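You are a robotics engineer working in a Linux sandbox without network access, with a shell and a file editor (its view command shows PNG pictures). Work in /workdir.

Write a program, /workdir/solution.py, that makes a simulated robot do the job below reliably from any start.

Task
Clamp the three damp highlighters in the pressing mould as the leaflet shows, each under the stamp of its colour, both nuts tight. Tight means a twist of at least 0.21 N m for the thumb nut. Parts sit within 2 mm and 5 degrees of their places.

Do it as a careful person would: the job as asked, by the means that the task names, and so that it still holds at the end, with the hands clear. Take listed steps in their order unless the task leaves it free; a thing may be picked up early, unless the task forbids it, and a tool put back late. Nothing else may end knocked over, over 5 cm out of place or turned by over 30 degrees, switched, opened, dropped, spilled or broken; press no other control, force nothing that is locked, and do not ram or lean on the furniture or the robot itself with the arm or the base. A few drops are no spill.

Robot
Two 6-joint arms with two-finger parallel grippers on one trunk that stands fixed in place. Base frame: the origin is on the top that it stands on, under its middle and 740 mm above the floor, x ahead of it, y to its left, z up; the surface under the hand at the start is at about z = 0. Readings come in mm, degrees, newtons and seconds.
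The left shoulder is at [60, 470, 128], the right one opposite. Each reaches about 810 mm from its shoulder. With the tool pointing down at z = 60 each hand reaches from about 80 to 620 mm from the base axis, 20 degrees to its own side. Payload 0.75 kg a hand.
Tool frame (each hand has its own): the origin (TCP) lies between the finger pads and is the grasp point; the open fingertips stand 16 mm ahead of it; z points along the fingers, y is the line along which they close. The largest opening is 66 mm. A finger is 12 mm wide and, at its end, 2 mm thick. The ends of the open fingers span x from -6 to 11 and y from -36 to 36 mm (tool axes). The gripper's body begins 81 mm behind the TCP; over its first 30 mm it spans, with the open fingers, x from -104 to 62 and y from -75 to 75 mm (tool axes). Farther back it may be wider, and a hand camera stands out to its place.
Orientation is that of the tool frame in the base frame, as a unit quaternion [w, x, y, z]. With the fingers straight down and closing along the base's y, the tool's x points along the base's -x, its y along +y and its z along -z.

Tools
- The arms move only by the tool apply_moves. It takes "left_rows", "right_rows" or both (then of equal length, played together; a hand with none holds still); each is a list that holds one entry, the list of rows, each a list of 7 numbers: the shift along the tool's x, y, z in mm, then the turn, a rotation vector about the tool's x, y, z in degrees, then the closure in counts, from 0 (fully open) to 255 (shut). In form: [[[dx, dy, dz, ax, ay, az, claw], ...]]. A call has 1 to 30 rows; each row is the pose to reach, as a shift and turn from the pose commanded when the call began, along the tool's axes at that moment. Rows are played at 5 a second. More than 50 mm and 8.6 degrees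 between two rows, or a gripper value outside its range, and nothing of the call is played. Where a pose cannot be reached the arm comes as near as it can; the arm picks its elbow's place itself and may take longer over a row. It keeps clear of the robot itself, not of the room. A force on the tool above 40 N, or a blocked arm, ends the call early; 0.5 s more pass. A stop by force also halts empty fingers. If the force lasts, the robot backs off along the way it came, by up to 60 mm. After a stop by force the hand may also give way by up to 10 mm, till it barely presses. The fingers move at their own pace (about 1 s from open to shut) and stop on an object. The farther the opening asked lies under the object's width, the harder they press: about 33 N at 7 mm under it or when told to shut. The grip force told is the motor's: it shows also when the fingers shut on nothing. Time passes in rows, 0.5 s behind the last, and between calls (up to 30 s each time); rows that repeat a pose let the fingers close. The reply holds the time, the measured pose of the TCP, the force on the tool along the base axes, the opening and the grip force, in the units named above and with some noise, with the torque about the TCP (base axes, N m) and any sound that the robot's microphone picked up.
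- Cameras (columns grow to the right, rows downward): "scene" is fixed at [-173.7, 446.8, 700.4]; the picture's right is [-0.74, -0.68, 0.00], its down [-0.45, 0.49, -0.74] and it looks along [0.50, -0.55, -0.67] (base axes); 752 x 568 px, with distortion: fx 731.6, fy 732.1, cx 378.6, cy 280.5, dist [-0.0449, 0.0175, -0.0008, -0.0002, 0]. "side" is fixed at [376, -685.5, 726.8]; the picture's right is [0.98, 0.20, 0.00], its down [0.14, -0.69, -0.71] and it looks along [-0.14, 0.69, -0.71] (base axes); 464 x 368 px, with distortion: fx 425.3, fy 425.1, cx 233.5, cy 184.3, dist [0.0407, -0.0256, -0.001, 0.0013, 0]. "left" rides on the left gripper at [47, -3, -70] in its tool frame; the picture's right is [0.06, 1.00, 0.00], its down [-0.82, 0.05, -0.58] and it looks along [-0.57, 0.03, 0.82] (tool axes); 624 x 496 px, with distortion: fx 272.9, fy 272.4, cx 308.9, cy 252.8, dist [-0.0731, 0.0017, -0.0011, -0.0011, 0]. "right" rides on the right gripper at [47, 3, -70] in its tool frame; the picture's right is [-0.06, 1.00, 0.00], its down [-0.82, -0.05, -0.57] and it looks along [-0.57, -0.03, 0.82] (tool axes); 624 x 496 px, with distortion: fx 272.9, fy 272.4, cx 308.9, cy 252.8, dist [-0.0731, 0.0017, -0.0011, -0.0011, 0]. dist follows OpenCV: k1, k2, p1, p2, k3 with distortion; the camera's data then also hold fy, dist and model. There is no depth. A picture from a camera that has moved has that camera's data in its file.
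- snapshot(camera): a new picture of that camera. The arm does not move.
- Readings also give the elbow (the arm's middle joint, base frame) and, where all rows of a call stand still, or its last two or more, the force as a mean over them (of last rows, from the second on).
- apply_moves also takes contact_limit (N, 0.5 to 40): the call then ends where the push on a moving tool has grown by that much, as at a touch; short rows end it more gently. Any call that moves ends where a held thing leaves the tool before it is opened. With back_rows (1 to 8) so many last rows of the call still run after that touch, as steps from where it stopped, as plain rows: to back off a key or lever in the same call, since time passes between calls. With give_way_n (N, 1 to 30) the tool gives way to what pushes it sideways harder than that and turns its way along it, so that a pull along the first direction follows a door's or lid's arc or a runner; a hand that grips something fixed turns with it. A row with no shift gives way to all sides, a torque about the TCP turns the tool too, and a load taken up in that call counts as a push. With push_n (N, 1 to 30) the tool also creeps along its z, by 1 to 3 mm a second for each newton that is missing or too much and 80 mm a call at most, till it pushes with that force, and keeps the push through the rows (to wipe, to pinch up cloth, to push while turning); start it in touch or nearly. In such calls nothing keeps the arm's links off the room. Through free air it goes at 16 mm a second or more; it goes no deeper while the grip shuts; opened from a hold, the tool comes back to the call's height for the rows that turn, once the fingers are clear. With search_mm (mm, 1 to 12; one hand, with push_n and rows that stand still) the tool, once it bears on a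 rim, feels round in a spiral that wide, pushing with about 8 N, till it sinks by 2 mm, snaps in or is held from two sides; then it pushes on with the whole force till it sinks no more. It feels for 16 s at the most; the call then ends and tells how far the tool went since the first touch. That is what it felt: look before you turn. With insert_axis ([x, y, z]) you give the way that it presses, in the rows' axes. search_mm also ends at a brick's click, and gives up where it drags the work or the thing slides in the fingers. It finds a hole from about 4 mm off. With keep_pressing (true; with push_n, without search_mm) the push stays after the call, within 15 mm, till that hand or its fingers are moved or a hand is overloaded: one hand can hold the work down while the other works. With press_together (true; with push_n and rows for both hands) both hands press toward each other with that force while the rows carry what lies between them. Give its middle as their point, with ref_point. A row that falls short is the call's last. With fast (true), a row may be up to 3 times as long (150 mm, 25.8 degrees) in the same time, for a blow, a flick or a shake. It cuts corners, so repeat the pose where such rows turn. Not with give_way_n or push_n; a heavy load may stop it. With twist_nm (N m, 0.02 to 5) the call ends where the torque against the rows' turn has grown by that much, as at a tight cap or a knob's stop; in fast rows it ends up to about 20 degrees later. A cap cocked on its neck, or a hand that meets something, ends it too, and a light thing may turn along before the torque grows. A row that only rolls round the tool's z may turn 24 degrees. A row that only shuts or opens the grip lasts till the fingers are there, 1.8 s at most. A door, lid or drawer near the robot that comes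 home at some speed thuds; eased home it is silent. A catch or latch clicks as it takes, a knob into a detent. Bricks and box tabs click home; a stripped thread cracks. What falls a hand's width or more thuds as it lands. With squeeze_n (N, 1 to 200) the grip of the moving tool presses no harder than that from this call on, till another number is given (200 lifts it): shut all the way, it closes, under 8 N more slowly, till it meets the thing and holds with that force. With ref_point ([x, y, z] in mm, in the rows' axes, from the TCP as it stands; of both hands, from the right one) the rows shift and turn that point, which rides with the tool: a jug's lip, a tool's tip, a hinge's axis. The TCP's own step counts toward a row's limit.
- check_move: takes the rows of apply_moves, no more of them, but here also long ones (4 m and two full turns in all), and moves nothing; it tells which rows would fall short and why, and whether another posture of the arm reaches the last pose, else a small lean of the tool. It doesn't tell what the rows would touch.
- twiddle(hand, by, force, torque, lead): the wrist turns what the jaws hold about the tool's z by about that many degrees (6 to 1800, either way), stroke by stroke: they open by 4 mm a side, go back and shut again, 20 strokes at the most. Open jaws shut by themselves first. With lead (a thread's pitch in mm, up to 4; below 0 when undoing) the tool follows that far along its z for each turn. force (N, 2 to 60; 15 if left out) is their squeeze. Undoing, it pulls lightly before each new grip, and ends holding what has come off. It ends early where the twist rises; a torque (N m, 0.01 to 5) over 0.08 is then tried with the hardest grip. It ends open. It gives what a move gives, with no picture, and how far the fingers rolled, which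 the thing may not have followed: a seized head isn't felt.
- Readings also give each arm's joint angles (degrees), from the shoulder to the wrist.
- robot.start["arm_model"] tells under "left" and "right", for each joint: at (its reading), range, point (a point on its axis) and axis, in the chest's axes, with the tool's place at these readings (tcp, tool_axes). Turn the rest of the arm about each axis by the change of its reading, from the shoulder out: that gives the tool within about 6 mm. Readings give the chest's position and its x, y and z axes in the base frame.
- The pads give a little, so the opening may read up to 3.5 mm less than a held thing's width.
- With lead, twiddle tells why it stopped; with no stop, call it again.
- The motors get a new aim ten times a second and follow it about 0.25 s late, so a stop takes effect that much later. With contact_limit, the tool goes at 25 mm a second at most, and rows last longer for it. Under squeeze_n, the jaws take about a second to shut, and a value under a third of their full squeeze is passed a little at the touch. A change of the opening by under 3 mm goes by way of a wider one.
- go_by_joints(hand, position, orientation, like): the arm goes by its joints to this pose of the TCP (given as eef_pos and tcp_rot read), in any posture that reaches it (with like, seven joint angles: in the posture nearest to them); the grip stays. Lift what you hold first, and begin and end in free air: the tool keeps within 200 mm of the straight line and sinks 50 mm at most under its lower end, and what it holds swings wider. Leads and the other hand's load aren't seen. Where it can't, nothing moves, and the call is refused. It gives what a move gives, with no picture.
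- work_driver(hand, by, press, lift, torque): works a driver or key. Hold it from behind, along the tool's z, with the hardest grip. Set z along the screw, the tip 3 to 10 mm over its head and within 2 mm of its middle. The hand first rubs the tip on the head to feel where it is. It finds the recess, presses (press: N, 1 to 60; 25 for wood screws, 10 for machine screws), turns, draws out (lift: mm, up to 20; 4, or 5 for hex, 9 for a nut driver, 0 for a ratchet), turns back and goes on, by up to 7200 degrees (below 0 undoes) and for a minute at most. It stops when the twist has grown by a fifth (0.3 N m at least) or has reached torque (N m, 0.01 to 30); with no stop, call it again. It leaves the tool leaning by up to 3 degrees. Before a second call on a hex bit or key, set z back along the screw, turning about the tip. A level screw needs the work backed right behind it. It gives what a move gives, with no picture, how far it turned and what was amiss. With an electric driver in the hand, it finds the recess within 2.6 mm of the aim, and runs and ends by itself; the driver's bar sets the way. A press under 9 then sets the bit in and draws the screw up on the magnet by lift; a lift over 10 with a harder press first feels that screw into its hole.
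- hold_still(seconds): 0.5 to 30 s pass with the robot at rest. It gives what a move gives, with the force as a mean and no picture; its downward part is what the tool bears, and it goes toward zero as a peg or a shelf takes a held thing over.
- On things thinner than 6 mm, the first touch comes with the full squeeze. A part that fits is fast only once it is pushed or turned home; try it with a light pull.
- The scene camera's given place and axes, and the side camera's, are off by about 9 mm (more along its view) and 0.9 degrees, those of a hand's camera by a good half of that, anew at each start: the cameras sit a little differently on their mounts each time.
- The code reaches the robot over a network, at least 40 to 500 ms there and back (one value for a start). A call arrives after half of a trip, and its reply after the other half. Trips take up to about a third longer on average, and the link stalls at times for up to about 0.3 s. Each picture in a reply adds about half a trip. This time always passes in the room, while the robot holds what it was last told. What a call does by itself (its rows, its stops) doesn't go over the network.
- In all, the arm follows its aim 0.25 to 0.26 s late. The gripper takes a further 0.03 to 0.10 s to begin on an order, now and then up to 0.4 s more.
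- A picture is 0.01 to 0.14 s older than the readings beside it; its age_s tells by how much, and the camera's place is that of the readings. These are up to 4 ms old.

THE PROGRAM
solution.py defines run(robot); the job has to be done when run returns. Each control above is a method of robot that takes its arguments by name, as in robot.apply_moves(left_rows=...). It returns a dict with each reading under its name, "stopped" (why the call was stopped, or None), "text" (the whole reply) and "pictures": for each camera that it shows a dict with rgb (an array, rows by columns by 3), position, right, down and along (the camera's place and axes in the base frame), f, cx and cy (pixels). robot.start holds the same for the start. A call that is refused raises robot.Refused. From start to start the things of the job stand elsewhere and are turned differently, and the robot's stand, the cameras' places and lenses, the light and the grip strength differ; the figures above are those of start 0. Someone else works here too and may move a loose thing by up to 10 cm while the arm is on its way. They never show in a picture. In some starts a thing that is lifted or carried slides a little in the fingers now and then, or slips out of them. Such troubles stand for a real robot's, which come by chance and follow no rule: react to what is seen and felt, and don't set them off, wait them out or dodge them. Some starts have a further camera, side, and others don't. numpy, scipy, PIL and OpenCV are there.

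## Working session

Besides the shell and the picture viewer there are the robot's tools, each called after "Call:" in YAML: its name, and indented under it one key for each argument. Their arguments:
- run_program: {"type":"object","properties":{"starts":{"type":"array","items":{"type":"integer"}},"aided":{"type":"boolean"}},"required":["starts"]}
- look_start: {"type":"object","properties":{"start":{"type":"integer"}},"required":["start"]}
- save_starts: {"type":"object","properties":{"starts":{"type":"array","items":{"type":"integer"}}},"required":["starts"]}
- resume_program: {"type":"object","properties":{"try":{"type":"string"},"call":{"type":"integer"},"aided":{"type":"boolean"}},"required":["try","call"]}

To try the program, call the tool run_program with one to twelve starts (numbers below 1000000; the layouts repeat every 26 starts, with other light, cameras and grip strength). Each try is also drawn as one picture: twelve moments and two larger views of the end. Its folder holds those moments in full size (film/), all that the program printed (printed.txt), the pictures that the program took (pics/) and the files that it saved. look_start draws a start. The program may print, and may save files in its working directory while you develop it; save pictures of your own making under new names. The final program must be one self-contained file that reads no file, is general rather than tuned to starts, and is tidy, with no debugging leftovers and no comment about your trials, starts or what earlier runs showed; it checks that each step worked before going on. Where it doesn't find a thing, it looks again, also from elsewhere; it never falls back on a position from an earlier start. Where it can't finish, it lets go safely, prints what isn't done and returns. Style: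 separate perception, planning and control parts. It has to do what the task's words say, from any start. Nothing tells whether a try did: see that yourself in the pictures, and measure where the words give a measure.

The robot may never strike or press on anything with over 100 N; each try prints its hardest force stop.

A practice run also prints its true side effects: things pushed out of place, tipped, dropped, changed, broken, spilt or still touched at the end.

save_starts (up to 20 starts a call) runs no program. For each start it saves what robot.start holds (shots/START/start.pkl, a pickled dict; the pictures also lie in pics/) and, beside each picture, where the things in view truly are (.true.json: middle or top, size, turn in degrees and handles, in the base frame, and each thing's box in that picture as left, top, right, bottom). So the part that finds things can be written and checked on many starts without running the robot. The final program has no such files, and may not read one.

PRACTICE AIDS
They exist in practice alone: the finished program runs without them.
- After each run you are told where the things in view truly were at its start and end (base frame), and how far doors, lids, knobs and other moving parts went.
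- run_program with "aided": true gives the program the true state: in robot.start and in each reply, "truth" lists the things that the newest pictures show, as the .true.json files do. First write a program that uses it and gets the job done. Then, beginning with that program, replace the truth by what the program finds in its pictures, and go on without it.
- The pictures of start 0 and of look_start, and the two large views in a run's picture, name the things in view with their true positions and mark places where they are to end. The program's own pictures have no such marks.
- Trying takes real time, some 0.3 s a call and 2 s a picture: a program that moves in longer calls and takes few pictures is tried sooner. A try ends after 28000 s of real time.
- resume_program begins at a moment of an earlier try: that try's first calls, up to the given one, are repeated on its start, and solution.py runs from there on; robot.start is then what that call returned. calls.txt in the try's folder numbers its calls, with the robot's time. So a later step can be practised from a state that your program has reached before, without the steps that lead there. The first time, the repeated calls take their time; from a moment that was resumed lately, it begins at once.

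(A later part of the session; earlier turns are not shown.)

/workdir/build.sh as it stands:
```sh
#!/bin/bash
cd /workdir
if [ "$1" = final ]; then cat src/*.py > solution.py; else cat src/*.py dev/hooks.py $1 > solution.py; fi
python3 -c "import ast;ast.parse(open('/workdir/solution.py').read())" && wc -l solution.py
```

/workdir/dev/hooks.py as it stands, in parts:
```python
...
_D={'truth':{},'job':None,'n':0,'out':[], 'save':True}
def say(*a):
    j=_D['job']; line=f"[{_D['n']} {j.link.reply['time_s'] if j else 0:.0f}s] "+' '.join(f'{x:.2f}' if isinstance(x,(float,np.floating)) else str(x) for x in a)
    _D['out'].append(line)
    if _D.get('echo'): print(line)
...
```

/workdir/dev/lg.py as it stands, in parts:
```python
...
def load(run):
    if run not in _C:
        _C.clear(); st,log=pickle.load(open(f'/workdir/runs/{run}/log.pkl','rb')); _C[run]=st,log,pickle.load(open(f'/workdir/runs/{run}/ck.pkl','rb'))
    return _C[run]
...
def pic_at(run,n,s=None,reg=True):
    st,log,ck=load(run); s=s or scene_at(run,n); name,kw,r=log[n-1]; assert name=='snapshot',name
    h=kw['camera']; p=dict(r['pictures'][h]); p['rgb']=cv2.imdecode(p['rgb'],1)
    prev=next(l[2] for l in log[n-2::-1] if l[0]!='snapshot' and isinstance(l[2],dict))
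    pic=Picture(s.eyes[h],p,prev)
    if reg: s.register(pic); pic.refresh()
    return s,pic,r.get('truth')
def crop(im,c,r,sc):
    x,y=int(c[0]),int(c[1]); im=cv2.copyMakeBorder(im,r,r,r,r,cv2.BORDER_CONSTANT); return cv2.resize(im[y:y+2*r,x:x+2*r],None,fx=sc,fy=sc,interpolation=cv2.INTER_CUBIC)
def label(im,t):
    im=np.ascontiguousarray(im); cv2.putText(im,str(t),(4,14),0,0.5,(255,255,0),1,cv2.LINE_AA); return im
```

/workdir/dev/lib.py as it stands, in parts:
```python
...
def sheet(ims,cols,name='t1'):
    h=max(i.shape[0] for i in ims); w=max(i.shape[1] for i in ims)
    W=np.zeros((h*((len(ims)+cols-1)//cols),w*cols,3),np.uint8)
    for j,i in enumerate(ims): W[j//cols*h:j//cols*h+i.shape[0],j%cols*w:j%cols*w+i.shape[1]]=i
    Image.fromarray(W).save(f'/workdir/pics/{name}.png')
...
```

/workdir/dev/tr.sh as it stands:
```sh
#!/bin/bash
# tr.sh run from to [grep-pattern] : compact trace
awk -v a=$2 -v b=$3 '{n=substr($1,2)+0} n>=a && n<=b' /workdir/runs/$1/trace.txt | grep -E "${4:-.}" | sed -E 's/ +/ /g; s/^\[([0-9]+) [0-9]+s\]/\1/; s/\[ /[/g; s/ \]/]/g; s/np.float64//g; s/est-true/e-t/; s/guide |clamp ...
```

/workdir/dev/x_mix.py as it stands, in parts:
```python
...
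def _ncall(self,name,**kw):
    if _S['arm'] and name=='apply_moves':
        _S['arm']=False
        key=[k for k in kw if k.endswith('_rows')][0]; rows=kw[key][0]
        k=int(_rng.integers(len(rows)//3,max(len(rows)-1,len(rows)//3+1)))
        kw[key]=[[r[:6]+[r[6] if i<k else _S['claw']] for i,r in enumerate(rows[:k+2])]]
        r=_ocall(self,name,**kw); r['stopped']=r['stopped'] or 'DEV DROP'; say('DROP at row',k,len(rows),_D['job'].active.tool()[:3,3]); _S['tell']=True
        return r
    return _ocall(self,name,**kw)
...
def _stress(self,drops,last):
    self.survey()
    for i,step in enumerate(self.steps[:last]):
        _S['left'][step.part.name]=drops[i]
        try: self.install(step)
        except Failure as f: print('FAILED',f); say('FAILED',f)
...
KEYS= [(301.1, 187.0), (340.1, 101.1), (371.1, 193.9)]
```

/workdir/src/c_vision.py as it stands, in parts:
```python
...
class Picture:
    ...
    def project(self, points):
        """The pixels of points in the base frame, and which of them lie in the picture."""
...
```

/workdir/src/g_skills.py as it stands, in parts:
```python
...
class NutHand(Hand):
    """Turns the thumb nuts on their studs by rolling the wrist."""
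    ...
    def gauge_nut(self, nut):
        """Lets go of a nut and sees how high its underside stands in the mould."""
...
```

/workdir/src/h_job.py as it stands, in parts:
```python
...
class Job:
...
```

```bash
cd /workdir; for s in 200 202; do W=170 dev/tr.sh 031_start$s 60 200 "swing|REFUSED|offered|SETB|find .*pan .*yaw|held|grip"|tail -22|head -17; done; cat > dev/u5.py <<'EOF'
exec(open('/workdir/dev/lg.py').read())
CASES=[('031_start204',288,'bronze'),('031_start222',175,'gold'),('031_start124',170,'gold'),('031_start129',245,'rose')]
if __name__=='__main__':
  tiles=[]
  for run,n0,c in CASES:
    st,log,ck=load(run); ns=[n for n,l in enumerate(log,1) if n>=n0 and l[0]=='snapshot'][:3]
    for n in ns:
        s,pic,tr=pic_at(run,n); x=[x for x in tr if c+' stamp' in x['name']][0]; print(run,n,x)
        px,sh=pic.project(np.array([x['centre']])); tiles.append(label(crop(pic.rgb,px[0],70,2.5),n))
  sheet(tiles,6,'u5')
EOF
python3 dev/u5.py
```

```text
116 grip right (0, 14) 42.60 F [0.8, -1.6, 0.3]
118 held bronze pan 1.00 [-3.5 0.1 -20.1] yaw 0.0 tilt [0.2 -0.5] w 42.60 | e-t [2.2 -1.1 -0.] ttilt 180 tz [22.0, 30.0]
120 swing right [229.9 -16.1 233.4] err [1.6 -0.1 0.6 0.1 0. 0.5] j [55.3 3.1 126.9 -44.2 -50. 33.4] F [0.0, -0.1, 1.3]
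121 grip left (66.0,) 65.60 F [0.3, -0.5, 0.1]
122 swing left [233. 76.1 230.] err [-0.7 0.2 3.1 -0.5 0.1 -0.3] j [48.4 -4. 136.4 -54.1 -56.4 125.6] F [0.8, -0.9, 2.0]
123 offered 1.00 [232.6 -8.9 229.4] [-0.2 57.3 0.2] | e-t [3.6 -3.9 1.4] ttilt 90 tz [206.0, 250.0]
125 offered 1.00 [232.2 -8.6 229.1] [-0.3 57.3 0.2] | e-t [3.2 -3.6 2.1] ttilt 90 tz [205.0, 250.0]
127 offered 1.00 [231.9 -8.1 228.9] [-0.2 57.3 0.3] | e-t [2.9 -3.1 1.9] ttilt 90 tz [205.0, 249.0]
130 grip left (0, 14) 42.80 F [-1.4, 5.6, -0.5]
131 grip right (66.0,) 65.70 F [1.1, 0.2, 0.6]
133 swing right [220. -330. 200.] err [-1.9 1.4 -0.9 -0.2 -0.2 -0.1] j [41.4 -28.1 122.6 1.7 86.3 22.1] F [0.1, 0.7, -3.1]
134 swing left [220. 330. 200.] err [-2.1 0.9 -0. 0. 0.1 0.2] j [41.5 -27.8 122.2 -0.7 86.5 20.4] F [-0.7, -0.3, -0.5]
135 held bronze pan 1.00 [-3.6 -0.1 -18.7] yaw 0.1 tilt [0.6 1.2] w 42.80 | e-t [2.5 -0.6 -0.7] ttilt 1 tz [182.0, 191.0]
138 held bronze pan 1.00 [-3.8 -0. -18.2] yaw 0.1 tilt [0.1 0.8] w 42.80 | e-t [2.9 -0.6 -1.2] ttilt 1 tz [24.0, 33.0]
141 grip left (53,) 53.00 F [0.7, -2.3, 1.4]
145 grip right (58,) 57.80 F [0.4, 1.0, 0.4]
158 grip right (0, 14) 42.80 F [-0.1, -0.2, 0.3]
95 grip right (0, 14) 42.70 F [0.9, 0.1, 4.9]
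97 held gold pan 0.98 [-3.8 -0. -19.] yaw 0.0 tilt [0.4 -0.] w 42.70 | e-t [-0. -3. -1.] ttilt 180 tz [23.0, 32.0]
99 swing right [230. -15. 233.7] err [-1.8 -0.1 0.6 0.1 0. 0.2] j [58. 3.7 126.3 -47.6 -51.1 35.] F [0.7, -0.6, 2.0]
100 grip left (66.0,) 65.70 F [0.7, -0.4, -0.6]
101 swing left [233. 76.1 230.] err [-1.7 0. -1.4 0.1 0.3 -0.5] j [48.6 -3.3 136. -56.1 -54.3 122.8] F [0.0, 0.4, 2.1]
102 offered 1.00 [225.8 -9.9 228.] [-0.5 57.3 0.1] | e-t [2.8 -5.9 1.] ttilt 90 tz [197.0, 256.0]
104 offered 1.00 [225.4 -9.8 227.6] [-0.5 57.3 0.3] | e-t [2.4 -5.8 1.6] ttilt 90 tz [197.0, 256.0]
106 offered 1.00 [225.3 -9.6 227.3] [-0.5 57.3 0.3] | e-t [2.3 -5.6 1.3] ttilt 90 tz [196.0, 255.0]
109 grip left (0, 14) 42.50 F [-1.0, 4.5, 0.6]
110 grip right (66.0,) 65.80 F [-0.5, 0.2, 0.7]
112 swing right [220. -330. 200.] err [0.9 -0.4 -0. 0.1 -0.2 -0.2] j [42.6 -27.1 121.6 -1.9 84.9 23.2] F [0.2, 0.4, -3.0]
113 swing left [220. 330. 200.] err [0.2 2.3 -1.7 0.3 -0.1 0.1] j [41.3 -27.2 122. -3. 88.1 17.5] F [-0.2, -0.4, 0.5]
114 held gold pan 1.00 [-6.4 -0.2 -20.9] yaw -0.2 tilt [1.4 1.] w 42.50 | e-t [6.4 -2.3 -0.4] ttilt 1 tz [177.0, 186.0]
116 held gold pan 1.00 [-6.5 -0.1 -20.4] yaw -0.2 tilt [1. 0.6] w 42.50 | e-t [5.2 -3. -0.] ttilt 1 tz [22.0, 31.0]
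119 grip left (53,) 52.80 F [-0.5, 2.1, 1.7]
122 grip left (58,) 57.90 F [0.9, -1.0, -2.4]
131 grip left (0, 14) 42.80 F [-0.1, 0.1, -0.6]
031_start204 288 {'name': 'bronze stamp', 'centre': [245.0, -77.0, 33.0], 'size': [42.0, 42.0, 32.0], 'yaw': -72.0, 'tilt': 71, 'foot_top_z': [-1.0, 66.0]}
031_start204 290 {'name': 'bronze stamp', 'centre': [245.0, -77.0, 33.0], 'size': [42.0, 42.0, 32.0], 'yaw': -72.0, 'tilt': 71, 'foot_top_z': [-1.0, 66.0]}
031_start204 292 {'name': 'bronze stamp', 'centre': [245.0, -77.0, 33.0], 'size': [42.0, 42.0, 32.0], 'yaw': -72.0, 'tilt': 71, 'foot_top_z': [-1.0, 66.0]}
031_start222 175 {'name': 'gold stamp', 'centre': [213.0, 23.0, 25.0], 'size': [42.0, 42.0, 32.0], 'yaw': -75.0, 'tilt': 115, 'foot_top_z': [-9.0, 59.0]}
031_start222 177 {'name': 'gold stamp', 'centre': [213.0, 23.0, 25.0], 'size': [42.0, 42.0, 32.0], 'yaw': -75.0, 'tilt': 115, 'foot_top_z': [-9.0, 59.0]}
031_start222 179 {'name': 'gold stamp', 'centre': [213.0, 23.0, 25.0], 'size': [42.0, 42.0, 32.0], 'yaw': -75.0, 'tilt': 115, 'foot_top_z': [-9.0, 59.0]}
031_start124 170 {'name': 'gold stamp', 'centre': [377.0, -20.0, 25.0], 'size': [42.0, 42.0, 32.0], 'yaw': 112.0, 'tilt': 115, 'foot_top_z': [-9.0, 59.0]}
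031_start124 172 {'name': 'gold stamp', 'centre': [377.0, -20.0, 25.0], 'size': [42.0, 42.0, 32.0], 'yaw': 112.0, 'tilt': 115, 'foot_top_z': [-9.0, 59.0]}
031_start124 174 {'name': 'gold stamp', 'centre': [377.0, -20.0, 25.0], 'size': [42.0, 42.0, 32.0], 'yaw': 112.0, 'tilt': 115, 'foot_top_z': [-9.0, 59.0]}
031_start129 245 {'name': 'rose stamp', 'centre': [267.0, -54.0, 29.0], 'size': [42.0, 42.0, 32.0], 'yaw': 70.0, 'tilt': 91, 'foot_top_z': [5.0, 53.0]}
031_start129 247 {'name': 'rose stamp', 'centre': [267.0, -54.0, 29.0], 'size': [42.0, 42.0, 32.0], 'yaw': 70.0, 'tilt': 91, 'foot_top_z': [5.0, 53.0]}
031_start129 249 {'name': 'rose stamp', 'centre': [267.0, -54.0, 29.0], 'size': [42.0, 42.0, 32.0], 'yaw': 70.0, 'tilt': 91, 'foot_top_z': [5.0, 53.0]}
```

View /workdir/pics/u5.png

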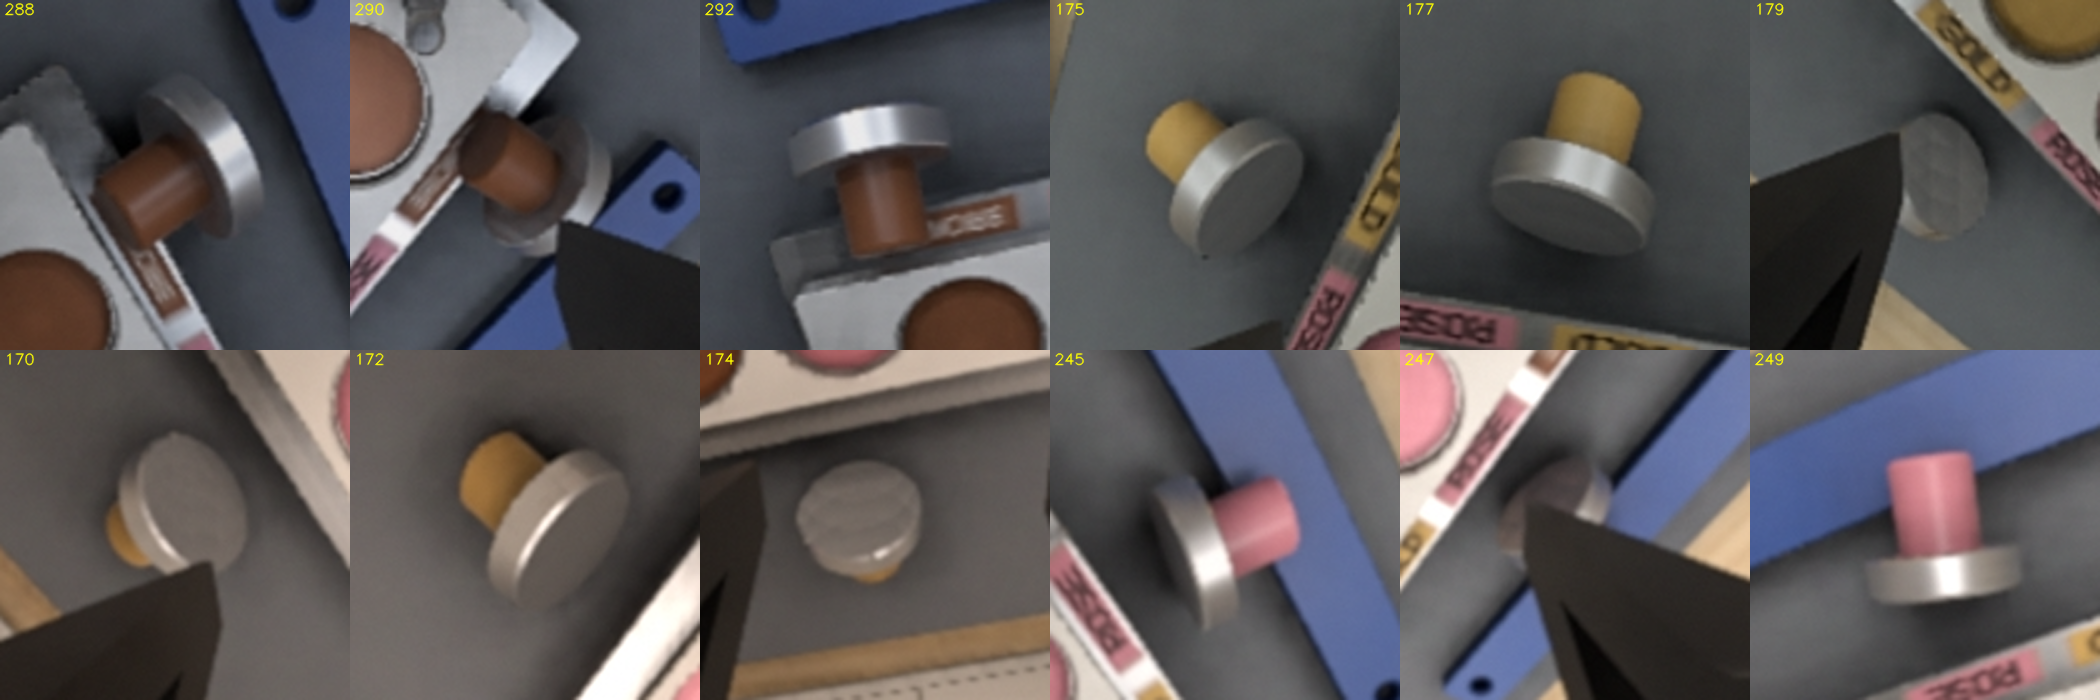

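```bash
cd /workdir; cat dev/x_stress.py > dev/x_mix.py; cat >> dev/x_mix.py <<'EOF'
_D['tmax']=1100
def _mw(self):
    x=round(_D['start']['left_eef_pos'][0]),round(_D['start']['left_eef_pos'][1])
    try:
        if any(abs(x[0]-a)<2 and abs(x[1]-b)<2 for a,b in KEYS): _stress(self,[3,3,3,4],4)
        else:
            NutHand.run_down=lambda s,nut,h:s.gauge_nut(nut)
            _stress(self,[0,0,0,1,0,0,0,3,3,3],10)
    except Exception: say(_tb.format_exc()); raise
Job.work=_mw
EOF
python3 - >> dev/x_mix.py <<'EOF'
import pickle
print('KEYS=',[tuple(pickle.load(open(f'/workdir/runs/031_start{s}/log.pkl','rb'))[0]['left_eef_pos'][:2]) for s in (200,201,204,213,221)])
EOF
grep cwd runs/031_start2*/trace.txt | head -3; sed -i 's|k=int(_rng.integers(len(rows)//3,max(len(rows)-1,len(rows)//3+1)))|k=int(len(rows)*_rng.uniform(0.2,0.8))|' dev/x_mix.py dev/x_stress.py; ./build.sh dev/x_mix.py
```

```text
runs/031_start200/trace.txt:[0 0s] cwd /workdir/runs/031_start200 (301, 187)
runs/031_start201/trace.txt:[0 0s] cwd /workdir/runs/031_start201 (340, 101)
runs/031_start202/trace.txt:[0 0s] cwd /workdir/runs/031_start202 (371, 194)
2366 solution.py
```

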